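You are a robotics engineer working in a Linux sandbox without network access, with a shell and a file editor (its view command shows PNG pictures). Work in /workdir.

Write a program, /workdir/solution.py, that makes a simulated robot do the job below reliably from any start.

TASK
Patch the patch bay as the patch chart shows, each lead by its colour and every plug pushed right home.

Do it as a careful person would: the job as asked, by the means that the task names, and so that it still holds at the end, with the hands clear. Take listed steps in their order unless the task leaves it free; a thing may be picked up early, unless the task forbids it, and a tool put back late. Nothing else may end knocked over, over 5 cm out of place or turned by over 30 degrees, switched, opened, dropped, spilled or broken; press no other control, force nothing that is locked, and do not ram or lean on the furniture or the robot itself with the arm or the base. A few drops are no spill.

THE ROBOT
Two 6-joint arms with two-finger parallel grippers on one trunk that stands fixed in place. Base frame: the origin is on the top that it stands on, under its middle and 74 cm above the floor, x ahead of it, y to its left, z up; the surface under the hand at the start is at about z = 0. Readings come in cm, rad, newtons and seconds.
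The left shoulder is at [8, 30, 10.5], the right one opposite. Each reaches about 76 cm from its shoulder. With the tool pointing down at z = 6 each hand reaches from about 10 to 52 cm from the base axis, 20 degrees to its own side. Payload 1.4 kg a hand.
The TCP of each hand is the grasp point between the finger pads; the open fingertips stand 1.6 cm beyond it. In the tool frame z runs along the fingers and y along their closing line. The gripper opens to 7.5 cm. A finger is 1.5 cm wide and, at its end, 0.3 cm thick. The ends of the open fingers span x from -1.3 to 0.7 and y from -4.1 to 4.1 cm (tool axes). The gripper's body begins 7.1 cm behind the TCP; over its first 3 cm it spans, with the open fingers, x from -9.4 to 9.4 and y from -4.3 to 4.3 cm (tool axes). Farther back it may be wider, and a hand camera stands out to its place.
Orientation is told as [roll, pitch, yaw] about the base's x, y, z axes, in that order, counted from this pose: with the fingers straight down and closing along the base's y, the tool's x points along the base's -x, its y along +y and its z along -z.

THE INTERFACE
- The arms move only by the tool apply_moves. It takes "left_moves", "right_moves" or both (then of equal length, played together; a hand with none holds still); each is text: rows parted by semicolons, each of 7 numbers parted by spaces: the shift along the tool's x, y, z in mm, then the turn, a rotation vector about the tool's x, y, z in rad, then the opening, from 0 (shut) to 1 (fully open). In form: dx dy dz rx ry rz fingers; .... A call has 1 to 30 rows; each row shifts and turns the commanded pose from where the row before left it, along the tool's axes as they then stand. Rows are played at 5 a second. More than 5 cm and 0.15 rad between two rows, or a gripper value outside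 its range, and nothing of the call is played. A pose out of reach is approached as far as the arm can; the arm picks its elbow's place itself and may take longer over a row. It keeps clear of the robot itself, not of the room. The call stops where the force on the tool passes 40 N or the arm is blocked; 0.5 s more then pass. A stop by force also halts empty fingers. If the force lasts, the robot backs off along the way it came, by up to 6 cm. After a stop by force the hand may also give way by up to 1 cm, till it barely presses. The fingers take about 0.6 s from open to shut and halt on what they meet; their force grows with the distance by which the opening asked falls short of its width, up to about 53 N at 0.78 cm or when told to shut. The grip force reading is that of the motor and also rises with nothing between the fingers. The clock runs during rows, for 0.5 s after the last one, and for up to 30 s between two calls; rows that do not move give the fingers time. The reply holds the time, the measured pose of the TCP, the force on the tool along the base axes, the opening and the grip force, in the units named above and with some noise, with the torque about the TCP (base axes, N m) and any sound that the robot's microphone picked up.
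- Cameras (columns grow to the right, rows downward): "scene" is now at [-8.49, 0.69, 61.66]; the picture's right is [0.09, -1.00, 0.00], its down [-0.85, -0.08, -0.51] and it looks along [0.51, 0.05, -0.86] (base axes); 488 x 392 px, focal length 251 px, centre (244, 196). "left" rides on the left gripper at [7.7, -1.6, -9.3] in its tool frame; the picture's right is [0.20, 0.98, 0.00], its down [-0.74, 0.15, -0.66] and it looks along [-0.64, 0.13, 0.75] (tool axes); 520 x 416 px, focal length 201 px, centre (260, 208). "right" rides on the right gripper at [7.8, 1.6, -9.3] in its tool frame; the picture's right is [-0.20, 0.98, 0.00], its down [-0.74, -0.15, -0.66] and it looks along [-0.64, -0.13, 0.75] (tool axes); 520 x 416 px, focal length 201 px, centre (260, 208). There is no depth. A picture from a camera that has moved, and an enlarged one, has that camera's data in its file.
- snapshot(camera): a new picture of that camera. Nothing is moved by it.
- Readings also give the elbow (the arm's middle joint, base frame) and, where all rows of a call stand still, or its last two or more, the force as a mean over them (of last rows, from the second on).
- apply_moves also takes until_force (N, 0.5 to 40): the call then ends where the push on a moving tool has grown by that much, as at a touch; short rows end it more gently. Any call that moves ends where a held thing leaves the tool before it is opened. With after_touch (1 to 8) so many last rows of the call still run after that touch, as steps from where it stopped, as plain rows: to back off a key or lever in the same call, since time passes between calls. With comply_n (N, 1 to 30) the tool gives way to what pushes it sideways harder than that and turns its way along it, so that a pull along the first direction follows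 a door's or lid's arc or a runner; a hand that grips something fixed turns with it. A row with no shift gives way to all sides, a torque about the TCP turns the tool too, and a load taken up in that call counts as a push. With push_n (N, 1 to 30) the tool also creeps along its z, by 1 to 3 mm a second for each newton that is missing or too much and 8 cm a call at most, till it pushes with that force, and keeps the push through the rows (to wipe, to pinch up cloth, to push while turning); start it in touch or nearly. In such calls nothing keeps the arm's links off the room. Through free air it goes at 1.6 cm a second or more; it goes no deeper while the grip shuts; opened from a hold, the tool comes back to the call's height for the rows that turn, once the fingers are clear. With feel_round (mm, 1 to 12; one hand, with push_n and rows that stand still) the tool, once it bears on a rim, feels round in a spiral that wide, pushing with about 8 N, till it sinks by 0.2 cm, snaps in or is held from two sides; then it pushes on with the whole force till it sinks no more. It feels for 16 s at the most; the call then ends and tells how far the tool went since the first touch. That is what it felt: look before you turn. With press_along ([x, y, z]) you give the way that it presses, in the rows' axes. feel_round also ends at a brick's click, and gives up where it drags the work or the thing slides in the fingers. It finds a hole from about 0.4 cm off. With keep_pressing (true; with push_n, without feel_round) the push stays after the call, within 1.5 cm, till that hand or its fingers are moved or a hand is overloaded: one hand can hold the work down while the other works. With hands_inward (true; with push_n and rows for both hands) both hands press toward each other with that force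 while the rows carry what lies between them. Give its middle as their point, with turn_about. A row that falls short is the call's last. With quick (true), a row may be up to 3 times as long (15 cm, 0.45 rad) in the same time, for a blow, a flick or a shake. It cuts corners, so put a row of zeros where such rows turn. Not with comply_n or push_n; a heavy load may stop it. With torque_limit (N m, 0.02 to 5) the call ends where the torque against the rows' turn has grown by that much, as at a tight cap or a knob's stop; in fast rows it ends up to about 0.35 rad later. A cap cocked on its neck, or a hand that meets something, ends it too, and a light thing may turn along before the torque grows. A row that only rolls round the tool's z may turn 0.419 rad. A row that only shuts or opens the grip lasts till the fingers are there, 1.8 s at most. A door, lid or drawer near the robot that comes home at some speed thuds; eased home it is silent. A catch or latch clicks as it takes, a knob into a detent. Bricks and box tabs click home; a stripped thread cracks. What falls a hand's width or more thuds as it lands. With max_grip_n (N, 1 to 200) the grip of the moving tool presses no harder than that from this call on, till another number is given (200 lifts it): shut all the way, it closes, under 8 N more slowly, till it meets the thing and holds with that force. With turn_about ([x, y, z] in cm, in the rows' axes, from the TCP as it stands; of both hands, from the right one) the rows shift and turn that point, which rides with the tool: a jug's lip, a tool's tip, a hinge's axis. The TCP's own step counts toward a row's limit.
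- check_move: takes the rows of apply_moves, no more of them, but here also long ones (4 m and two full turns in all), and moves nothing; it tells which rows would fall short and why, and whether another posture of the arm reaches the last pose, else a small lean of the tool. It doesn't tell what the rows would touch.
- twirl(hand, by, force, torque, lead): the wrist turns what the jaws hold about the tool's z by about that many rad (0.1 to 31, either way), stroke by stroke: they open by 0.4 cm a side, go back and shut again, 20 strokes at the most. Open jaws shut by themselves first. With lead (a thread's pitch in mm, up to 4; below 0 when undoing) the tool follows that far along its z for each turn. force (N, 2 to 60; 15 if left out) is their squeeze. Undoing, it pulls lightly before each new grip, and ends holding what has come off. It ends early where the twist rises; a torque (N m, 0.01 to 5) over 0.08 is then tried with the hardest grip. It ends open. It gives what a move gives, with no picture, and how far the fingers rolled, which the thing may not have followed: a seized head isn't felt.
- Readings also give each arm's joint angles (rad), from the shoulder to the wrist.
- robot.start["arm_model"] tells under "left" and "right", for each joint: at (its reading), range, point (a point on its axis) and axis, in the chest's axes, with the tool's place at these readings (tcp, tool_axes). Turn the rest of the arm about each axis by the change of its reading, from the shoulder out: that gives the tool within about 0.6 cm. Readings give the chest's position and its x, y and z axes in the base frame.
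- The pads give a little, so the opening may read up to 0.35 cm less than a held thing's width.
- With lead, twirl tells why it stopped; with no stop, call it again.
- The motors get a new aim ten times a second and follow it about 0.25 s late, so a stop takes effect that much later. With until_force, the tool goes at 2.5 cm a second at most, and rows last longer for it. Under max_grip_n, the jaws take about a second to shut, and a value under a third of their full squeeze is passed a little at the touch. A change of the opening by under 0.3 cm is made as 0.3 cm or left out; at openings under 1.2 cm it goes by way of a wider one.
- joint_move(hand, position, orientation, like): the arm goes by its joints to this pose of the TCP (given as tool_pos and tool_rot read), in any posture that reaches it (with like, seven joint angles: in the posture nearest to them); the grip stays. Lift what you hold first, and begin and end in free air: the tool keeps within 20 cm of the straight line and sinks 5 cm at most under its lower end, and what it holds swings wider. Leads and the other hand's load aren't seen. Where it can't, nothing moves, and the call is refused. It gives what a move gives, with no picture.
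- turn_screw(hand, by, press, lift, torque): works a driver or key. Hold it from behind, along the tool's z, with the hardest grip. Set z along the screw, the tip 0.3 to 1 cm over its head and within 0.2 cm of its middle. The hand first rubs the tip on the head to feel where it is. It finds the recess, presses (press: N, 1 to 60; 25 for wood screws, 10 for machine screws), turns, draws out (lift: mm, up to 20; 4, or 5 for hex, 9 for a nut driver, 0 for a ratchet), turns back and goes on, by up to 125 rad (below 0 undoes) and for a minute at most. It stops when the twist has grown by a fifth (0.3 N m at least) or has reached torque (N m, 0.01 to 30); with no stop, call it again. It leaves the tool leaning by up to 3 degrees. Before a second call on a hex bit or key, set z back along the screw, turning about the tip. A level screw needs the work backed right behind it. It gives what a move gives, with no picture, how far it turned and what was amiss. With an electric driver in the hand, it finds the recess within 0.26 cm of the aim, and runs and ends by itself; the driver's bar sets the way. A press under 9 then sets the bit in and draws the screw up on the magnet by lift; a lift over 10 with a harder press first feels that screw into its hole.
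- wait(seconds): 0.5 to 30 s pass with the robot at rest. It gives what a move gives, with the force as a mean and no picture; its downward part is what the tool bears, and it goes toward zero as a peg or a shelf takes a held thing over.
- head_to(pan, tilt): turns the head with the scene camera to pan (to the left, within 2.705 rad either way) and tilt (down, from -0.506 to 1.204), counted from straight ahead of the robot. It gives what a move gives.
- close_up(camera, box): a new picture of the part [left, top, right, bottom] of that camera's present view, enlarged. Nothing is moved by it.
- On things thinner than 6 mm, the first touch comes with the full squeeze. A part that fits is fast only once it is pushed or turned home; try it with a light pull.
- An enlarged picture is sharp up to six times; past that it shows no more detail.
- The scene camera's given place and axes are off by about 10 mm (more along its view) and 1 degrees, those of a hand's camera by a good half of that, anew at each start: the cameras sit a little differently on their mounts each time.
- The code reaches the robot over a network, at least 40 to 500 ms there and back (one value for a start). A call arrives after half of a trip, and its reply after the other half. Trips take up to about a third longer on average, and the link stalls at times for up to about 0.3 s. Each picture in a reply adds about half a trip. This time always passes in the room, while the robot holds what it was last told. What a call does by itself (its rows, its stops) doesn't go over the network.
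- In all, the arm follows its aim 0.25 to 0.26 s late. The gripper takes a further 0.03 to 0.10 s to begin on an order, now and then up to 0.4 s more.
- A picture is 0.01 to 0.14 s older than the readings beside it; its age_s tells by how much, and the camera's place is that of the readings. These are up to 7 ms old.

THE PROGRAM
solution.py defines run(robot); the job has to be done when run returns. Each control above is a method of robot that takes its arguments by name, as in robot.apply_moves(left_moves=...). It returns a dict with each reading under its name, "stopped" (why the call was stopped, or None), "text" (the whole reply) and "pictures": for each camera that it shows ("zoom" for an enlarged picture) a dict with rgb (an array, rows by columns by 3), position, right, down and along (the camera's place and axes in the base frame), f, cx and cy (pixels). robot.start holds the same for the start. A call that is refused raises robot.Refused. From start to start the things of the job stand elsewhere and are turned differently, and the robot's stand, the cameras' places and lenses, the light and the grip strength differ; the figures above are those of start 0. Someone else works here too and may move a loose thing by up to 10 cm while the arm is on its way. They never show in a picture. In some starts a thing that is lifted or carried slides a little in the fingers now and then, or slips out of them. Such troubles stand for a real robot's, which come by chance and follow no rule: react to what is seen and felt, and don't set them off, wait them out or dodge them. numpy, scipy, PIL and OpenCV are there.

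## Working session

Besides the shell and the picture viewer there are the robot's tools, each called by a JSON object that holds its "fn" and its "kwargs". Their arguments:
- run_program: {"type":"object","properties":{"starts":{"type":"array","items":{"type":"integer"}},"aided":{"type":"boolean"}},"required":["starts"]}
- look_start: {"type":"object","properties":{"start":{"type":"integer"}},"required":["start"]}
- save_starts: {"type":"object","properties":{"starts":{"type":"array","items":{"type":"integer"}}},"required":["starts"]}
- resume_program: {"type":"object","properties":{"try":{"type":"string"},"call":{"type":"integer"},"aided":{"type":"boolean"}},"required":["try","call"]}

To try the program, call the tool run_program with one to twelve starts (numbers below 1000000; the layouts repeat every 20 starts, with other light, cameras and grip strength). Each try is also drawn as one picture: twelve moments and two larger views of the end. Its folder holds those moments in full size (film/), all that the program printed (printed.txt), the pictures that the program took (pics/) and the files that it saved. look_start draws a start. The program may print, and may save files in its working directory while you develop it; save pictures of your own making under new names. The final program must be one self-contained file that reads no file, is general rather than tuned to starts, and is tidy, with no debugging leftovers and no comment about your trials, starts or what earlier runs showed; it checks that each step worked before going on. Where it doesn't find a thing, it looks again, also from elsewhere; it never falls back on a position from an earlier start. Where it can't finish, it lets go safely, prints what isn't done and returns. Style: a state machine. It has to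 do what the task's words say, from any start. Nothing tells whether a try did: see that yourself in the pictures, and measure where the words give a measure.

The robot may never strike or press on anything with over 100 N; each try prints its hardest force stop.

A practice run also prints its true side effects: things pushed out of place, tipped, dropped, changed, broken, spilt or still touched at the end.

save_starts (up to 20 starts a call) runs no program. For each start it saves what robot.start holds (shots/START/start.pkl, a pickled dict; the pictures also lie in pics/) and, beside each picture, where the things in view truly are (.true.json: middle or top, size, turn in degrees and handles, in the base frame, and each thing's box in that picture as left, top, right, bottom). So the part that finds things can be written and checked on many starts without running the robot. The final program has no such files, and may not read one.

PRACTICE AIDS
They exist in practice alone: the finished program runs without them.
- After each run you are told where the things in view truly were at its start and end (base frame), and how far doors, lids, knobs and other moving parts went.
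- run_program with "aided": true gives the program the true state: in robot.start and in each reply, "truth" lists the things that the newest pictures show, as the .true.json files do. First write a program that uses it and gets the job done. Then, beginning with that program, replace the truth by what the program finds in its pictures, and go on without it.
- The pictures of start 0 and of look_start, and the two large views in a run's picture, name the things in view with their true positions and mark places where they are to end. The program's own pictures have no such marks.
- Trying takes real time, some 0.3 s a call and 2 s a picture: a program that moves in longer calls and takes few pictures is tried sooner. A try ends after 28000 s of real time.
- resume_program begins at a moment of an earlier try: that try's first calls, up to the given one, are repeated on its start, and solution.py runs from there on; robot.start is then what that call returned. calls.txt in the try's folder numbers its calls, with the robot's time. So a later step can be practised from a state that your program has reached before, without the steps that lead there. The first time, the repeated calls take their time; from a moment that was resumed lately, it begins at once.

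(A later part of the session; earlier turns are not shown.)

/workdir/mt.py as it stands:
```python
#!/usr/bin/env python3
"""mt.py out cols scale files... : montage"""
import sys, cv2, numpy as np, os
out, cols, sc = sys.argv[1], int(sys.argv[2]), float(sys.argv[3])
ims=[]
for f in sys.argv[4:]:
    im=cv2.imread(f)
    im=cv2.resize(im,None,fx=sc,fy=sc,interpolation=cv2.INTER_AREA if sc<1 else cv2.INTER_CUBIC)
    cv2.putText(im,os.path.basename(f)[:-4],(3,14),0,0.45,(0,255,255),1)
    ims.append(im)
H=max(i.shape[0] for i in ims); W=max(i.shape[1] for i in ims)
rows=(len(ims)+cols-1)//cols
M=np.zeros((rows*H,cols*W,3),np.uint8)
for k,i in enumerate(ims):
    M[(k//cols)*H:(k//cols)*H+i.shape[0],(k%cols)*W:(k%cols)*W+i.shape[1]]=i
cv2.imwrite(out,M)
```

```bash
cd /workdir; python sm.py 039 | cut -c1-520; for s in 81 84 85 86; do echo == $s; tail -3 runs/039_start$s/printed.txt; done
```

```text
## 039_start81
 t15 #6 yellow FR(0.44) SH
 t61 #11 yellow OF TA DR
 t131 #20 yellow AI02#25 EN... PR 14:2.08 18s:3.02 OK 2.63 OF TA AI14#38 EN... PR 14:2.06 18s:3.03 OK 2.46
 t246 #46 red OF TA DR
 t317 #55 red AI12#60 EN... PR 14:1.99 18s:3.04 OK 3.22 OF TA AI00#74 EN... PR 14:2.02 18s:3.03 OK 2.59
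 t434 #82 blue OF TA DR
 t503 #90 blue AI01#95 EN... PR 14:1.91 18:2.97 22:3.04 OK 2.98 OF TA AI10#109 EN.... PR 14:1.97 18:2.98 22:3.04 REG PR 14:2.72 18:2.77 22:2.99 !!#122 RELEASE the blue plug doesn't stay home REV REG PR 14s:3.04 OK 2.73
 t696 #132 white OF TA DR
 t760 #140 white AI05#145 EN..... PR 14:1.83 18:2.76 22:2.75 REG PR 14:2.69 18:2.73 22:2.76 24:2.77 PU !!#158 PULL the white plug doesn't go home AI05#162 EN.......... PR 14:1.99 18:2.67 22:2.71 REG PR 14:2.67 18:2.79 22:2.73 24:2.75 PU !!#182 PULL the white plug doesn't go home AI05#186 EN... PR 14:2.03 18:2.73 22:2.86 REG PR 14:2.76 18:2.73 22:2.82 24s:3.12 OK 2.42 OF TA AI13#206 EN...... PR 14:2.00 18s:3.06 OK 2.66
 t1062 #218 green OF TA DR
 t1131 #226 green AI11#231 EN... PR 14:2.07 18s:3.06 OK 2.59 OF TA AI04#243 EN... PR 14:2.09 18:2.89 22:2.94 REG PR 14:2.33 18s:2.20 OK 2.20
 seated 10
## 039_start84
 t20 #7 yellow FR(0.38) SH
 t68 #12 blue OF TA DR
 t138 #21 blue AI01#26 EN.... PR 14:2.10 18s:3.03 OK 2.38 OF TA AI10#39 EN.... PR 14:2.13 18s:3.00 OK 2.38
 t257 #48 yellow OF TA <stalled> <stalled> DR
 t359 #65 yellow AI02#70 EN.... PR 14:2.06 18s:3.01 OK 2.79 OF TA AI14#85 EN...... PR 14s:3.08 OK 3.02
 t484 #95 red OF TA DR
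 t559 #104 red AI12#109 EN... PR 14:1.96 18s:2.99 OK 2.40 OF TA AI00#121 EN... PR 14:2.22 18s:3.07 OK 2.40
 t676 #129 white OF TA DR
 t748 #138 white AI !!#139 AIM a move was cut short: stopped in row 10 (left hand): the held thing left the tool; the c DR
 t802 #142 white AI05#147 EN.... PR 14:1.87 18s:3.08 OK 2.45 OF TA AI13#160 EN.... PR 14:2.03 18s:2.62 OK 2.34
 t923 #169 green SH
 t951 #174 green OF TA DR
 t1020 #184 green AI04#189 EN..... PR 14:1.91 18:3.04 22:2.91 REG PR 14s:3.03 OK 2.57 OF TA AI11#207 EN........... PR 14:2.15 18s:3.00 OK 2.64
 seated 10
## 039_start85
 t12 #6 red FR(0.64) SH
 t66 #11 yellow FR(0.39) SH
 t106 #16 red OF TA DR
 t173 #25 red AI12#30 EN... PR 14:1.94 18s:3.04 OK 2.67 OF TA <gap 1.62> AI00#46 EN... PR 14:1.96 18s:2.99 OK 2.58
 t294 #54 blue OF TA DR
 t363 #63 blue AI01#68 EN.... PR 14:1.93 18s:3.11 OK 2.68 OF TA AI10#82 EN... PR 14:1.95 18s:3.11 OK 2.74
 t462 #90 yellow OF TA DR
 t523 #99 yellow AI02#104 EN... PR 14:2.09 18s:3.01 OK 2.79 OF TA AI14#116 EN.... PR 14:2.00 18s:3.02 OK 2.75
 t619 #125 white OF TA DR
 t684 #133 white AI05#138 EN... PR 14:1.85 18s:3.07 OK 2.67 OF TA AI13#150 EN... PR 14:1.99 18s:3.00 OK 2.54
 t776 #158 green OF TA DR
 t839 #167 green !!#168 PICK a move was cut short: out of reach AI11#172 EN.... PR 14:2.04 18s:3.02 OK 2.78 OF TA AI04#185 EN...................... PR 14:2.09 18s:3.28 OK 2.95
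 seated 10
## 039_start86
 t12 #6 yellow OF TA DR
 t77 #14 yellow AI02#19 EN... PR 14:2.03 18s:3.08 OK 2.57 OF TA AI14#31 EN... PR 14:2.05 18s:3.01 OK 2.49
 t167 #39 green OF TA DR
 t229 #48 green AI11#53 EN... PR 14:1.97 18s:3.10 OK 2.52 OF TA AI04#65 EN... PR 14:1.97 18:2.98 22:3.11 REG PR 14:2.70 18:2.81 22:2.77 24:2.81 PU !!#77 PULL the green plug doesn't go home AI04#81 EN... PR 14:2.03 18:2.90 22s:2.92 OK 2.07
 t376 #90 blue OF TA !!#92 TAKE a move was cut short: out of reach OF TA !!#93 TAKE a move was cut short: out of reach OF TA DR
 t476 #100 blue AI01#107 EN..... PR 14:1.84 18:2.35 22:2.75 REG !!#115 REGRIP the right hand hasn't got the blue plug: its fingers are 0.99 cm apart OF TA <stalled> <stalled> !!#129 TAKE the right hand doesn't get round the blue plug OF TA <stalled> <gap 2.32> <stalled> !!#141 TAKE the right hand doesn't get round the blue plug OF TA AI !!#145 AIM the right hand doesn't reach the jack REV REG PR 14:1.50 18:1.50 !!#152 PRESS a move was cut short: out of reach REV REG PU !!#159 PULL the blue plug doesn't come out REV
 t819 #175 white OF TA !!#176 TAKE a move was cut short: out of reach
 seated 4
== 81
== 84
== 85
== 86
```

```bash
cd /workdir && awk '/pic 97 /{f=1} f{print} /pic 102 /{exit}' runs/039_start81/log.txt | cut -c1-150; echo; awk '/pic 149 /{f=1} f{print} /pic 158 /{exit}' runs/039_start81/log.txt | cut -c1-150; echo;  awk '/pic 188 /{f=1} f{print} /pic 198 /{exit}' runs/039_start81/log.txt | cut -c1-150
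```

```text
  pic 97 jack
jack True 4.50 0.06 tip [ 0.03  0.05 -0.93] root [0.04 0.03 2.07] skew [ 1.38  0.16 -0.  ]
===== PRESS blue (0 1) 538.80
  mv 543.1 r [41.12  2.62  8.68] lag [-2.51 -2.22 -5.22] F [-6 -7 10] gap 1.25 stops so far: 1, the hardest at 40 N
follow 0.87 [-0.03 -0.03 -0.  ] 
  pic 98 jack
jack True 4.80 0.50 tip [-0.01  0.09 -1.91] root [-0.01  0.02  1.09] skew [ 1.72 -0.41  0.  ]
press 14  1.01 1.91
  mv 547.4 r [41.    2.62  7.67] lag [-3.63 -2.87 -6.8 ] F [-5 -6 16] gap 1.25 stops so far: 1, the hardest at 40 N
follow 0.63 [-0.22 -0.05  0.61] MOVED
  pic 99 jack
jack True 5.50 0.13 tip [ 0.51  0.16 -3.27] root [ 0.44  0.07 -0.28] skew [ 2.   -0.69  0.01]
press 18  1.94 2.97
  mv 551.9 r [40.9   2.65  7.59] lag [-4.58 -3.3  -7.48] F [-3 -3 19] gap 1.25 stops so far: 1, the hardest at 40 N
follow 0.64 [-0.18 -0.02  0.24] 
  pic 100 jack
jack True 5.40 0.10 tip [ 0.44  0.07 -3.33] root [ 0.41  0.05 -0.33] skew [ 1.93 -0.89  0.01]
press 22  1.98 3.04
===== RELEASE blue (0 1) 551.90
  mv 555.0 r [41.33  2.61  8.03] lag [-0.43  0.04 -0.44] F [-4 -5 -2] gap 1.25 stops so far: 1, the hardest at 40 N
  mv 556.4 r [41.34  2.68  8.14] lag [-0.44 -0.03 -0.55] F [-3 -3  0] gap 2.42 stops so far: 1, the hardest at 40 N
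follow 0.67 [-0.13 -0.04  0.43] MOVED
  pic 101 jack
jack True 5.50 0.61 tip [ 0.83  0.06 -3.51] root [ 0.74  0.1  -0.51] skew [1.36 0.03 0.  ]
released 2.98
  mv 559.5 r [40.25  2.43 15.18] lag [-0.26  0.17 -0.66] F [-2 -5 -3] gap 2.46 stops so far: 1, the hardest at 40 N
===== OFFER blue (0 1) 559.50
  mv 562.9 r [ 28.95 -27.92  20.22] lag [-0.43 -0.13 -0.26] F [3 3 4] gap 2.46 stops so far: 1, the hardest at 40 N
meeting [26. -3. 12.] 85
  mv 567.2 l [25.87 -2.82 11.37] lag [-0.29 -0.19 -0.03] F [0 0 2] gap 0.51 stops so far: 1, the hardest at 40 N
===== TAKE blue (0 1) 567.20
  mv 571.3 r [25.88 -9.09 14.44] lag [-0.14  0.2  -0.24] F [1 0 2] gap 7.50 stops so far: 1, the hardest at 40 N
sight (0.80 0.80 0.80 0.48) [-0.17  0.05  0.11] [ 0.03  0.25 -0.97] (53 56 61 64 67 59 55 51 44)
  pic 102 offer

  pic 149 jack
jack True 4.20 0.06 tip [ 0.17  0.05 -0.95] root [0.16 0.05 2.05] skew [ 1.78 -0.11  0.01]
===== PRESS white (0 5) 798.20
  mv 802.5 r [ 39.13 -13.3    8.88] lag [-3.72 -1.81 -3.97] F [-4 -2 11] gap 1.25 stops so far: 1, the hardest at 40 N
follow 0.73 [-0.1  -0.04  0.17] 
  pic 150 jack
jack True 7.30 0.30 tip [ 0.07  0.04 -1.89] root [0.09 0.02 1.11] skew [ 1.63 -0.04  0.01]
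press 14  0.99 1.83
  mv 807.3 r [ 38.94 -13.32   7.87] lag [-5.02 -2.45 -5.11] F [-4 -2 17] gap 1.25 stops so far: 1, the hardest at 40 N
follow 0.74 [-0.11 -0.05  0.07] 
  pic 151 jack
jack True 6.50 0.18 tip [ 0.1   0.08 -2.81] root [0.08 0.03 0.19] skew [ 1.83 -0.39  0.01]
press 18  1.91 2.76
  mv 811.5 r [ 38.86 -13.32   7.35] lag [-6.24 -3.03 -5.62] F [-3 -4 19] gap 1.25 stops so far: 1, the hardest at 40 N
follow 0.83 [-0.04 -0.01 -0.22] MOVED
  pic 152 jack
jack True 7.10 0.39 tip [ 0.    0.01 -2.76] root [ 0.01 -0.01  0.24] skew [ 2.12 -0.88  0.02]
press 22  2.06 2.75
===== REGRIP white (0 5) 811.50
  mv 814.4 r [ 39.3  -13.38   8.02] lag [-0.44  0.06 -0.67] F [-2  0  2] gap 1.25 stops so far: 1, the hardest at 40 N
  mv 815.6 r [ 39.27 -13.32   7.92] lag [-0.41  0.   -0.57] F [-2 -1  2] gap 2.44 stops so far: 1, the hardest at 40 N
follow 0.77 [-0.09 -0.01 -0.09] MOVED
  pic 153 jack
jack True 7.10 0.81 tip [ 0.04  0.02 -2.72] root [ 0.04 -0.01  0.28] skew [1.5  0.26 0.  ]
  mv 818.0 r [ 39.52 -13.39   8.64] lag [-0.39  0.    0.1 ] F [5 2 1] gap 2.44 stops so far: 1, the hardest at 40 N
  mv 819.4 r [ 39.45 -13.22   8.68] lag [-0.25 -0.3   0.06] F [4 2 2] gap 1.25 stops so far: 1, the hardest at 40 N
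follow 0.82 [-0.14 -0.02  0.1 ] 
  pic 154 jack
jack True 6.90 0.09 tip [-0.05 -0.02 -2.78] root [-0.02 -0.03  0.22] skew [ 1.72  0.77 -0.01]
===== PRESS white (0 5) 819.40
  mv 823.9 r [ 39.3  -13.16   8.31] lag [-4.24 -2.14 -4.51] F [-4 -4 13] gap 1.25 stops so far: 1, the hardest at 40 N
follow 0.82 [-0.15 -0.04  0.  ] MOVED
  pic 155 jack
jack True 7.10 0.35 tip [ 0.25  0.07 -2.83] root [0.22 0.05 0.17] skew [1.96 0.02 0.01]
press 14  2.06 2.69
  mv 828.1 r [ 39.17 -13.19   8.04] lag [-5.7  -2.75 -5.45] F [-3 -2 16] gap 1.25 stops so far: 1, the hardest at 40 N
follow 0.82 [-0.08 -0.01 -0.06] MOVED
  pic 156 jack
jack True 6.80 0.20 tip [ 0.29  0.07 -2.89] root [0.26 0.05 0.11] skew [ 1.96 -0.58  0.02]
press 18  2.15 2.73
  mv 832.4 r [ 39.08 -13.22   7.51] lag [-7.07 -3.42 -5.92] F [-1 -3 18] gap 1.25 stops so far: 1, the hardest at 40 N
follow 0.81 [-0.04  0.   -0.14] MOVED
  pic 157 jack
jack True 7.50 0.40 tip [ 0.25  0.05 -2.89] root [0.22 0.03 0.11] skew [ 2.23 -1.13  0.03]
press 22  2.29 2.76
  mv 836.6 r [ 38.87 -13.3    7.16] lag [-7.56 -3.68 -6.4 ] F [-2 -3 22] gap 1.25 stops so far: 1, the hardest at 40 N
follow 0.83 [-0.04  0.01 -0.15] MOVED
  pic 158 jack

  pic 188 jack
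jack True 4.80 0.14 tip [ 0.13 -0.02 -0.84] root [0.11 0.01 2.16] skew [ 1.55 -0.16  0.01]
===== PRESS white (0 5) 942.70
  mv 947.1 r [ 39.2  -13.36   8.54] lag [-3.92 -1.89 -3.95] F [-2 -2 10] gap 1.25 stops so far: 1, the hardest at 40 N
follow 0.71 [-0.04 -0.03  0.  ] 
  pic 189 jack
jack True 4.20 0.37 tip [ 0.17  0.07 -2.13] root [0.18 0.02 0.86] skew [ 1.99 -0.49  0.01]
press 14  1.23 2.03
  mv 951.5 r [ 39.05 -13.26   7.66] lag [-5.4  -2.57 -5.29] F [-2 -3 16] gap 1.25 stops so far: 1, the hardest at 40 N
follow 0.72 [ 0.04 -0.   -0.26] MOVED
  pic 190 jack
jack True 6.00 0.16 tip [ 0.01 -0.01 -2.72] root [-0.01 -0.01  0.28] skew [ 2.06 -0.76  0.02]
press 18  2.03 2.73
  mv 955.6 r [ 38.96 -13.3    7.12] lag [-6.56 -3.08 -5.89] F [-2 -3 18] gap 1.25 stops so far: 1, the hardest at 40 N
follow 0.86 [-0.    0.01 -0.15] 
  pic 191 jack
jack True 5.90 0.43 tip [ 0.02  0.01 -2.85] root [-0.01 -0.02  0.15] skew [ 2.37 -1.32  0.03]
press 22  2.16 2.86
===== REGRIP white (0 5) 955.60
  mv 958.3 r [ 39.36 -13.23   7.89] lag [-0.4  -0.07 -0.77] F [-4 -3 -1] gap 1.25 stops so far: 1, the hardest at 40 N
  mv 959.5 r [ 39.35 -13.24   7.89] lag [-0.39 -0.06 -0.77] F [ 0 -1  1] gap 2.46 stops so far: 1, the hardest at 40 N
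follow 0.53 [-0.06 -0.03 -0.07] MOVED
  pic 192 jack
jack True 5.30 0.85 tip [ 0.03 -0.04 -2.69] root [-0.01 -0.04  0.31] skew [1.75 0.12 0.  ]
  mv 962.1 r [ 39.02 -13.2    8.49] lag [ 0.17 -0.04 -0.05] F [-3 -3 -2] gap 2.46 stops so far: 1, the hardest at 40 N
  mv 963.5 r [ 39.04 -13.25   8.51] lag [ 0.15  0.01 -0.07] F [-3 -3  0] gap 1.25 stops so far: 1, the hardest at 40 N
follow 0.65 [-0.08 -0.04  0.11] 
  pic 193 jack
jack True 5.30 0.03 tip [-0.01  0.02 -2.72] root [-0.    0.02  0.28] skew [1.73 0.17 0.  ]
===== PRESS white (0 5) 963.50
  mv 968.1 r [ 38.93 -13.24   8.18] lag [-3.98 -1.91 -4.34] F [-4 -3 13] gap 1.25 stops so far: 1, the hardest at 40 N
follow 0.75 [-0.05 -0.03 -0.03] 
  pic 194 jack
jack True 5.30 0.31 tip [ 0.08  0.05 -2.8 ] root [0.07 0.01 0.2 ] skew [ 1.76 -0.31  0.01]
press 14  2.16 2.76
  mv 972.2 r [ 38.79 -13.25   7.99] lag [-5.2  -2.44 -5.3 ] F [-2 -2 17] gap 1.25 stops so far: 1, the hardest at 40 N
follow 0.77 [-0.1  -0.03 -0.09] MOVED
  pic 195 jack
jack True 5.30 0.17 tip [ 0.09 -0.03 -2.79] root [ 0.09 -0.02  0.21] skew [ 1.74 -0.74  0.02]
press 18  2.16 2.73
  mv 976.3 r [ 38.69 -13.32   7.52] lag [-6.54 -3.01 -5.84] F [-2 -3 19] gap 1.25 stops so far: 1, the hardest at 40 N
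follow 0.70 [-0.14 -0.    0.19] 
  pic 196 jack
jack True 5.40 0.39 tip [ 0.16  0.03 -2.89] root [ 0.12 -0.01  0.1 ] skew [ 2.21 -1.28  0.02]
press 22  2.16 2.82
  mv 980.7 r [ 38.62 -13.35   7.09] lag [-7.1  -3.24 -6.05] F [-2 -4 22] gap 1.25 heard: snap stops so far: 1, the hardest at 40 N
follow 0.54 [-0.14  0.01  0.11] 
  pic 197 jack
jack True 5.90 0.17 tip [ 0.16  0.03 -3.2 ] root [ 0.14 -0.01 -0.2 ] skew [ 2.38 -1.57  0.02]
press 24 snap 2.42 3.12
===== RELEASE white (0 5) 980.70
  mv 983.7 r [ 39.1  -13.29   7.85] lag [-0.48 -0.06 -0.76] F [-4 -4  1] gap 1.25 stops so far: 1, the hardest at 40 N
  mv 985.1 r [ 39.17 -13.33   7.95] lag [-0.55 -0.02 -0.86] F [ 0 -1  3] gap 2.44 stops so far: 1, the hardest at 40 N
released 2.42
  mv 986.9 r [ 37.88 -13.56  14.71] lag [-0.26  0.05  0.54] F [ 0 -1 -3] gap 2.46 stops so far: 1, the hardest at 40 N
===== OFFER white (0 5) 986.90
  mv 989.3 r [ 28.94 -27.84  20.26] lag [-0.1  -0.18  0.26] F [-1  1 -4] gap 2.46 stops so far: 1, the hardest at 40 N
meeting [ 22. -12.  12.] 43
  mv 993.0 l [ 21.72 -11.82  11.42] lag [ 0.2  -0.54  0.59] F [-2  4  1] gap 0.51 stops so far: 1, the hardest at 40 N
===== TAKE white (0 5) 993.00
  mv 996.7 r [ 17.53 -16.76  15.83] lag [ 0.12  0.11 -0.31] F [0 2 2] gap 7.50 stops so far: 1, the hardest at 40 N
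sight (0.62 0.60 0.56 0.75) [ 0.37 -0.22 -0.62] [ 0.05  0.26 -0.96] (55 58 61 68 76 76 73 65 62)
  pic 198 offer
```

```bash
cd /workdir && rm -f v/a.png; python mt.py v/a.png 4 0.9 runs/039_start81/m09[89]*.jpg runs/039_start81/m10[01]*.jpg runs/039_start81/m15[1237]*.jpg runs/039_start81/m19[1567]*.jpg
```

```text
(no output)
```

View /workdir/v/a.png

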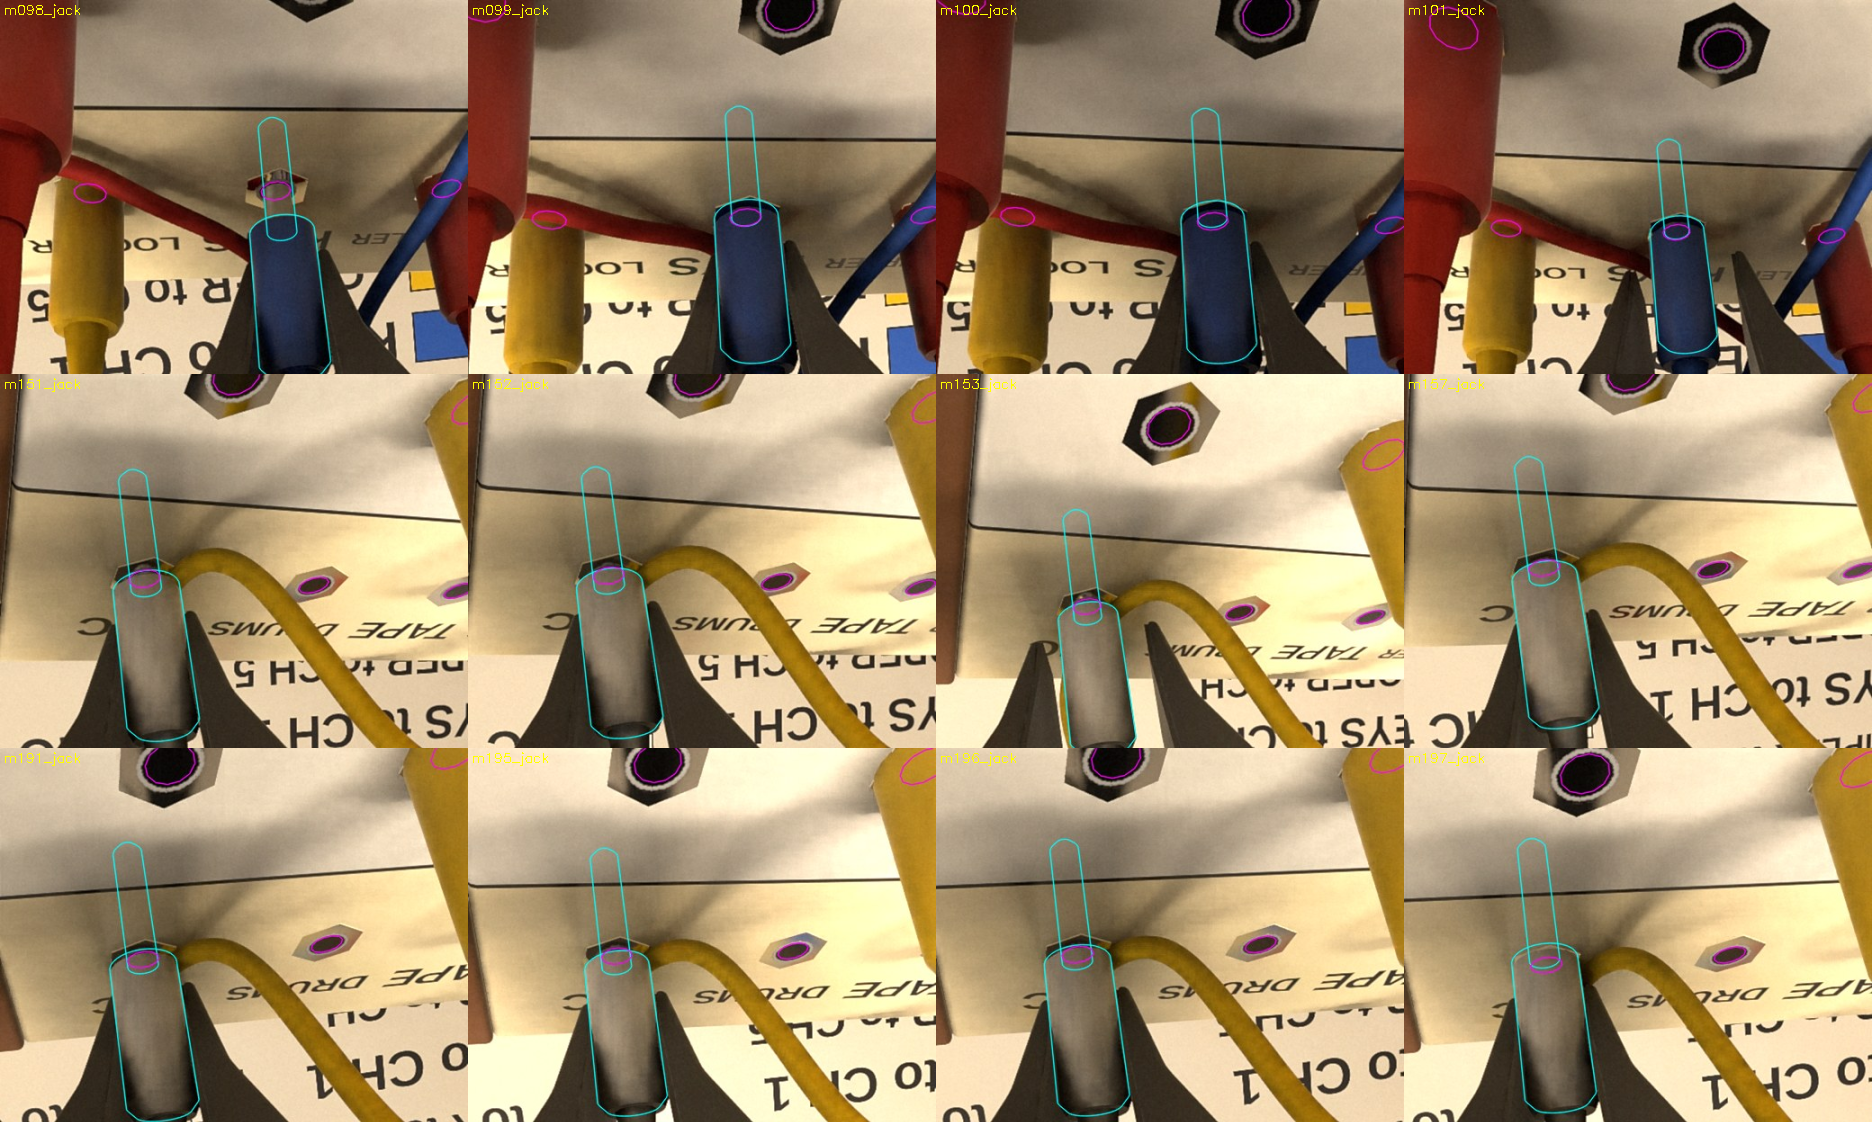

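```bash
cd /workdir && rm -f v/a.png; python mt.py v/a.png 4 0.9 runs/039_start86/m06[5678]*.jpg runs/039_start86/m07[06]*.jpg runs/039_start86/m08[45]*.jpg runs/039_start86/m11[0135]*.jpg; awk '/pic 90 /{f=1} f{print} /pic 100 /{exit}' runs/039_start86/log.txt | cut -c1-250
```

```text
  pic 90 hover
hover (((1.70 0.30 0.00) 165 0.88) ((0.50 -3.90 0.00) 165 0.85))
===== PICK blue (0 4) 386.60
grasp True -2.90 left [26.52 42.91  1.6 ] [ 0.  0. -1.] 2.20 bias [1.7  0.28 0.  ]
  mv 388.4 l [28.32 43.15  3.91] lag [-0.43  0.13 -0.32] F [ 1 -1  2] gap 3.46
lying (0.95 0.94 0.95 0.94 0.95 0.94 0.95 0.94 0.94 0.94 0.93 0.94) ([31.47 42.56  0.95] [-0.95  0.3  -0.08])
  pic 91 lying
grasp True -2.90 left [26.51 43.11  1.51] [ 0.08 -0.02 -1.  ] 2.20 bias [0.95 0.73 0.  ]
  mv 391.6 l [27.68 43.76  2.05] lag [-0.47 -0.06 -1.36] F [ 2  0 11] gap 2.13
  mv 392.8 l [27.93 44.33  2.02] lag [-0.72 -0.63 -1.33] F [ 0  0 10] gap 0.49
  mv 394.0 l [27.97 44.28  4.84] lag [0.07 0.21 0.43] F [ 1  0 -2] gap 0.49
===== OFFER blue (0 4) 394.00
meeting [ 14. -12.  12.] 55
  mv 400.3 l [ 14.14 -11.98  11.79] lag [-0.17  0.16 -0.55] F [-1 -1  2] gap 0.49
===== TAKE blue (0 4) 400.30
  mv 405.2 r [ 11.3  -18.55  16.02] lag [-0.16  0.11 -0.24] F [0 0 2] gap 7.49
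sight (0.78 0.78 0.56 0.53) [ 2.17  0.69 -4.34] [ 0.02  0.39 -0.92] (30 35 47 67 77 65 52 42 38)
  pic 92 offer
offer [-2.04 -1.88  8.22] [0.41 0.06 0.91]
  mv 407.4 r [ 12.16 -17.65  14.72] lag [ 2.79  2.17 -3.51] F [-5  2 -1] gap 3.50 right hand out of reach, approached as far as the arm can: row 3 (row 3: the arm would meet the robot's body; short by 0.8 cm and 0.017 rad)
SETBACK TAKE a move was cut short: out of reach
===== RECOVER blue (0 4) 407.40
  mv 408.2 r [ 12.16 -17.64  14.71] lag [ 0.   -0.01  0.01] F [-3  1  0] gap 3.50
  mv 409.4 r [ 12.21 -17.64  14.68] lag [-0.05 -0.01  0.04] F [-3  1  1] gap 2.51
  mv 410.7 r [ 10.78 -20.98  17.73] lag [-0.31 -0.03  0.49] F [-1  0 -4] gap 2.51
  mv 415.6 r [ 26.03 -29.63  31.99] lag [-0.16 -0.36  0.03] F [1 1 4] gap 2.51
  mv 416.4 l [ 14.22 -11.89  11.55] lag [-0.05 -0.03  0.04] F [-1  2 -2] gap 0.49
===== OFFER blue (0 4) 416.40
meeting [ 14. -12.  12.] 55
  mv 417.7 l [ 14.03 -12.06  12.08] lag [-0.38  0.07  0.44] F [ 1 -2 -3] gap 0.49
===== TAKE blue (0 4) 417.70
  mv 422.8 r [ 11.09 -18.38  16.26] lag [-0.06 -0.1  -0.11] F [ 2 -1  3] gap 7.49
sight (0.78 0.79 0.55 0.42) [ 2.21  0.55 -4.25] [ 0.02  0.38 -0.92] (24 41 51 67 75 63 49 38 32)
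  pic 93 offer
offer [-2.12 -2.12  7.91] [0.4  0.06 0.92]
  mv 425.2 r [ 12.69 -17.33  14.71] lag [ 2.19  1.68 -3.1 ] F [-2  1  2] gap 3.50 right hand out of reach, approached as far as the arm can: row 3 (row 3: the arm would meet the robot's body; short by 0.4 cm and 0.0 rad)
SETBACK TAKE a move was cut short: out of reach
===== RECOVER blue (0 4) 425.20
  mv 425.9 r [ 12.69 -17.33  14.71] lag [0. 0. 0.] F [-3  0  1] gap 3.50
  mv 427.1 r [ 12.68 -17.25  14.57] lag [ 0.01 -0.08  0.14] F [-1  1  2] gap 2.47
  mv 428.5 r [ 11.12 -20.58  17.69] lag [-0.27 -0.09  0.55] F [-1  1 -3] gap 2.47
  mv 433.3 r [ 25.73 -29.7   32.04] lag [ 0.14 -0.29 -0.02] F [ 0 -1  5] gap 2.47
  mv 434.1 l [ 14.15 -12.05  12.07] lag [-0.14  0.    0.06] F [0 2 0] gap 0.49
===== OFFER blue (0 4) 434.10
meeting [ 30. -15.  17.] 73
  mv 436.8 l [ 30.   -14.94  17.21] lag [ 0.23 -0.09 -0.52] F [-5  4 -1] gap 0.49
===== TAKE blue (0 4) 436.80
  mv 442.6 r [ 27.83 -21.84  21.43] lag [ 0.12 -0.15 -0.2 ] F [ 2 -2  3] gap 7.45
sight (0.84 0.84 0.84 0.43) [ 1.38  0.08 -3.09] [ 0.05  0.36 -0.93] (37 40 53 72 90 77 61 44 42)
  pic 94 offer
offer [-1.39 -1.58  6.55] [0.42 0.05 0.91]
  mv 445.4 r [ 30.25 -19.23  18.57] lag [ 0.01 -0.06 -0.94] F [-1 -3  4] gap 3.46
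sight (0.83 0.85 0.71 0.85) [ 0.44  0.5  -1.17] [ 0.03  0.42 -0.91] (52 57 67 82 90 85 71 60 59)
  pic 95 offer
offer [-0.78 -0.32  3.52] [0.38 0.05 0.92]
  mv 447.8 r [ 31.52 -16.84  17.03] lag [-0.27  0.33 -0.24] F [ 0 -3  2] gap 3.46
sight (0.90 0.90 0.90 0.64) [ 0.15  0.09 -0.  ] [ 0.01  0.38 -0.92] (63 66 71 82 93 86 68 64 51)
  pic 96 offer
offer [-0.1   0.13  0.65] [0.45 0.01 0.89]
  mv 449.9 r [ 31.4  -16.76  17.03] lag [-0.07  0.05 -0.37] F [-1  0  2] gap 1.25
  mv 451.1 l [ 29.84 -14.52  16.26] lag [ 0.44 -0.47  0.55] F [-2  4 -2] gap 2.47
  mv 452.7 l [31.46 -7.67 17.41] lag [-0.33  0.33 -0.06] F [ 0 -3  0] gap 2.47
  mv 459.2 l [25.96 29.92 32.2 ] lag [-0.09  0.07 -0.18] F [ 0 -1  0] gap 2.47
follow 0.92 [-0.04 -0.03  0.01] 
  pic 97 held
held [-0.1  -0.02  0.62] [25.68 -0.55] tip [ 1.89 -0.07  4.77] 0.60 (66 80 91 90 73 60 54 50)
===== DRAW blue (0 4) 459.20
draw [13.86 -3.13 33.6 ] 70 [ 28.   -27.35   7.74] 90 [ 0.    0.71 -0.71] likely [ 19.   -11.41   0.7 ] False
  mv 466.7 r [13.69 -3.24 33.93] lag [ 0.17  0.11 -0.33] F [-1  0 -1] gap 1.25
  mv 468.3 r [13.69 -3.24 33.94] lag [ 0.17  0.11 -0.34] F [ 0  0 -1] gap 1.25
  mv 474.9 r [ 27.41 -26.21   7.61] lag [ 0.18 -0.13  0.19] F [-2  3 -2] gap 1.25
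  mv 475.8 r [ 28.07 -27.19   7.63] lag [ 0.1  -0.17  0.16] F [-3  2 -2] gap 1.25
  pic 98 survey
  pic 99 survey
loose ((b (15.50 -6.40 0.70) 135 0.97) (w (21.50 45.80 0.70) 165 0.82) (w (22.90 50.10 0.70) -15 0.75))
drawn [-3.45  5.03  0.  ] 15 [24.08  0.48  0.  ]
===== APPROACH blue (0 4) 475.80
grasp True -1.10 left [12.72 -3.34  1.59] [-0.12 -0.12 -0.98] 2.20 bias [0. 0. 0.]
  mv 485.9 l [16.07 -4.7   8.19] lag [-0.03 -0.21  0.49] F [ 1 -3  0] gap 3.50
  pic 100 hover
```

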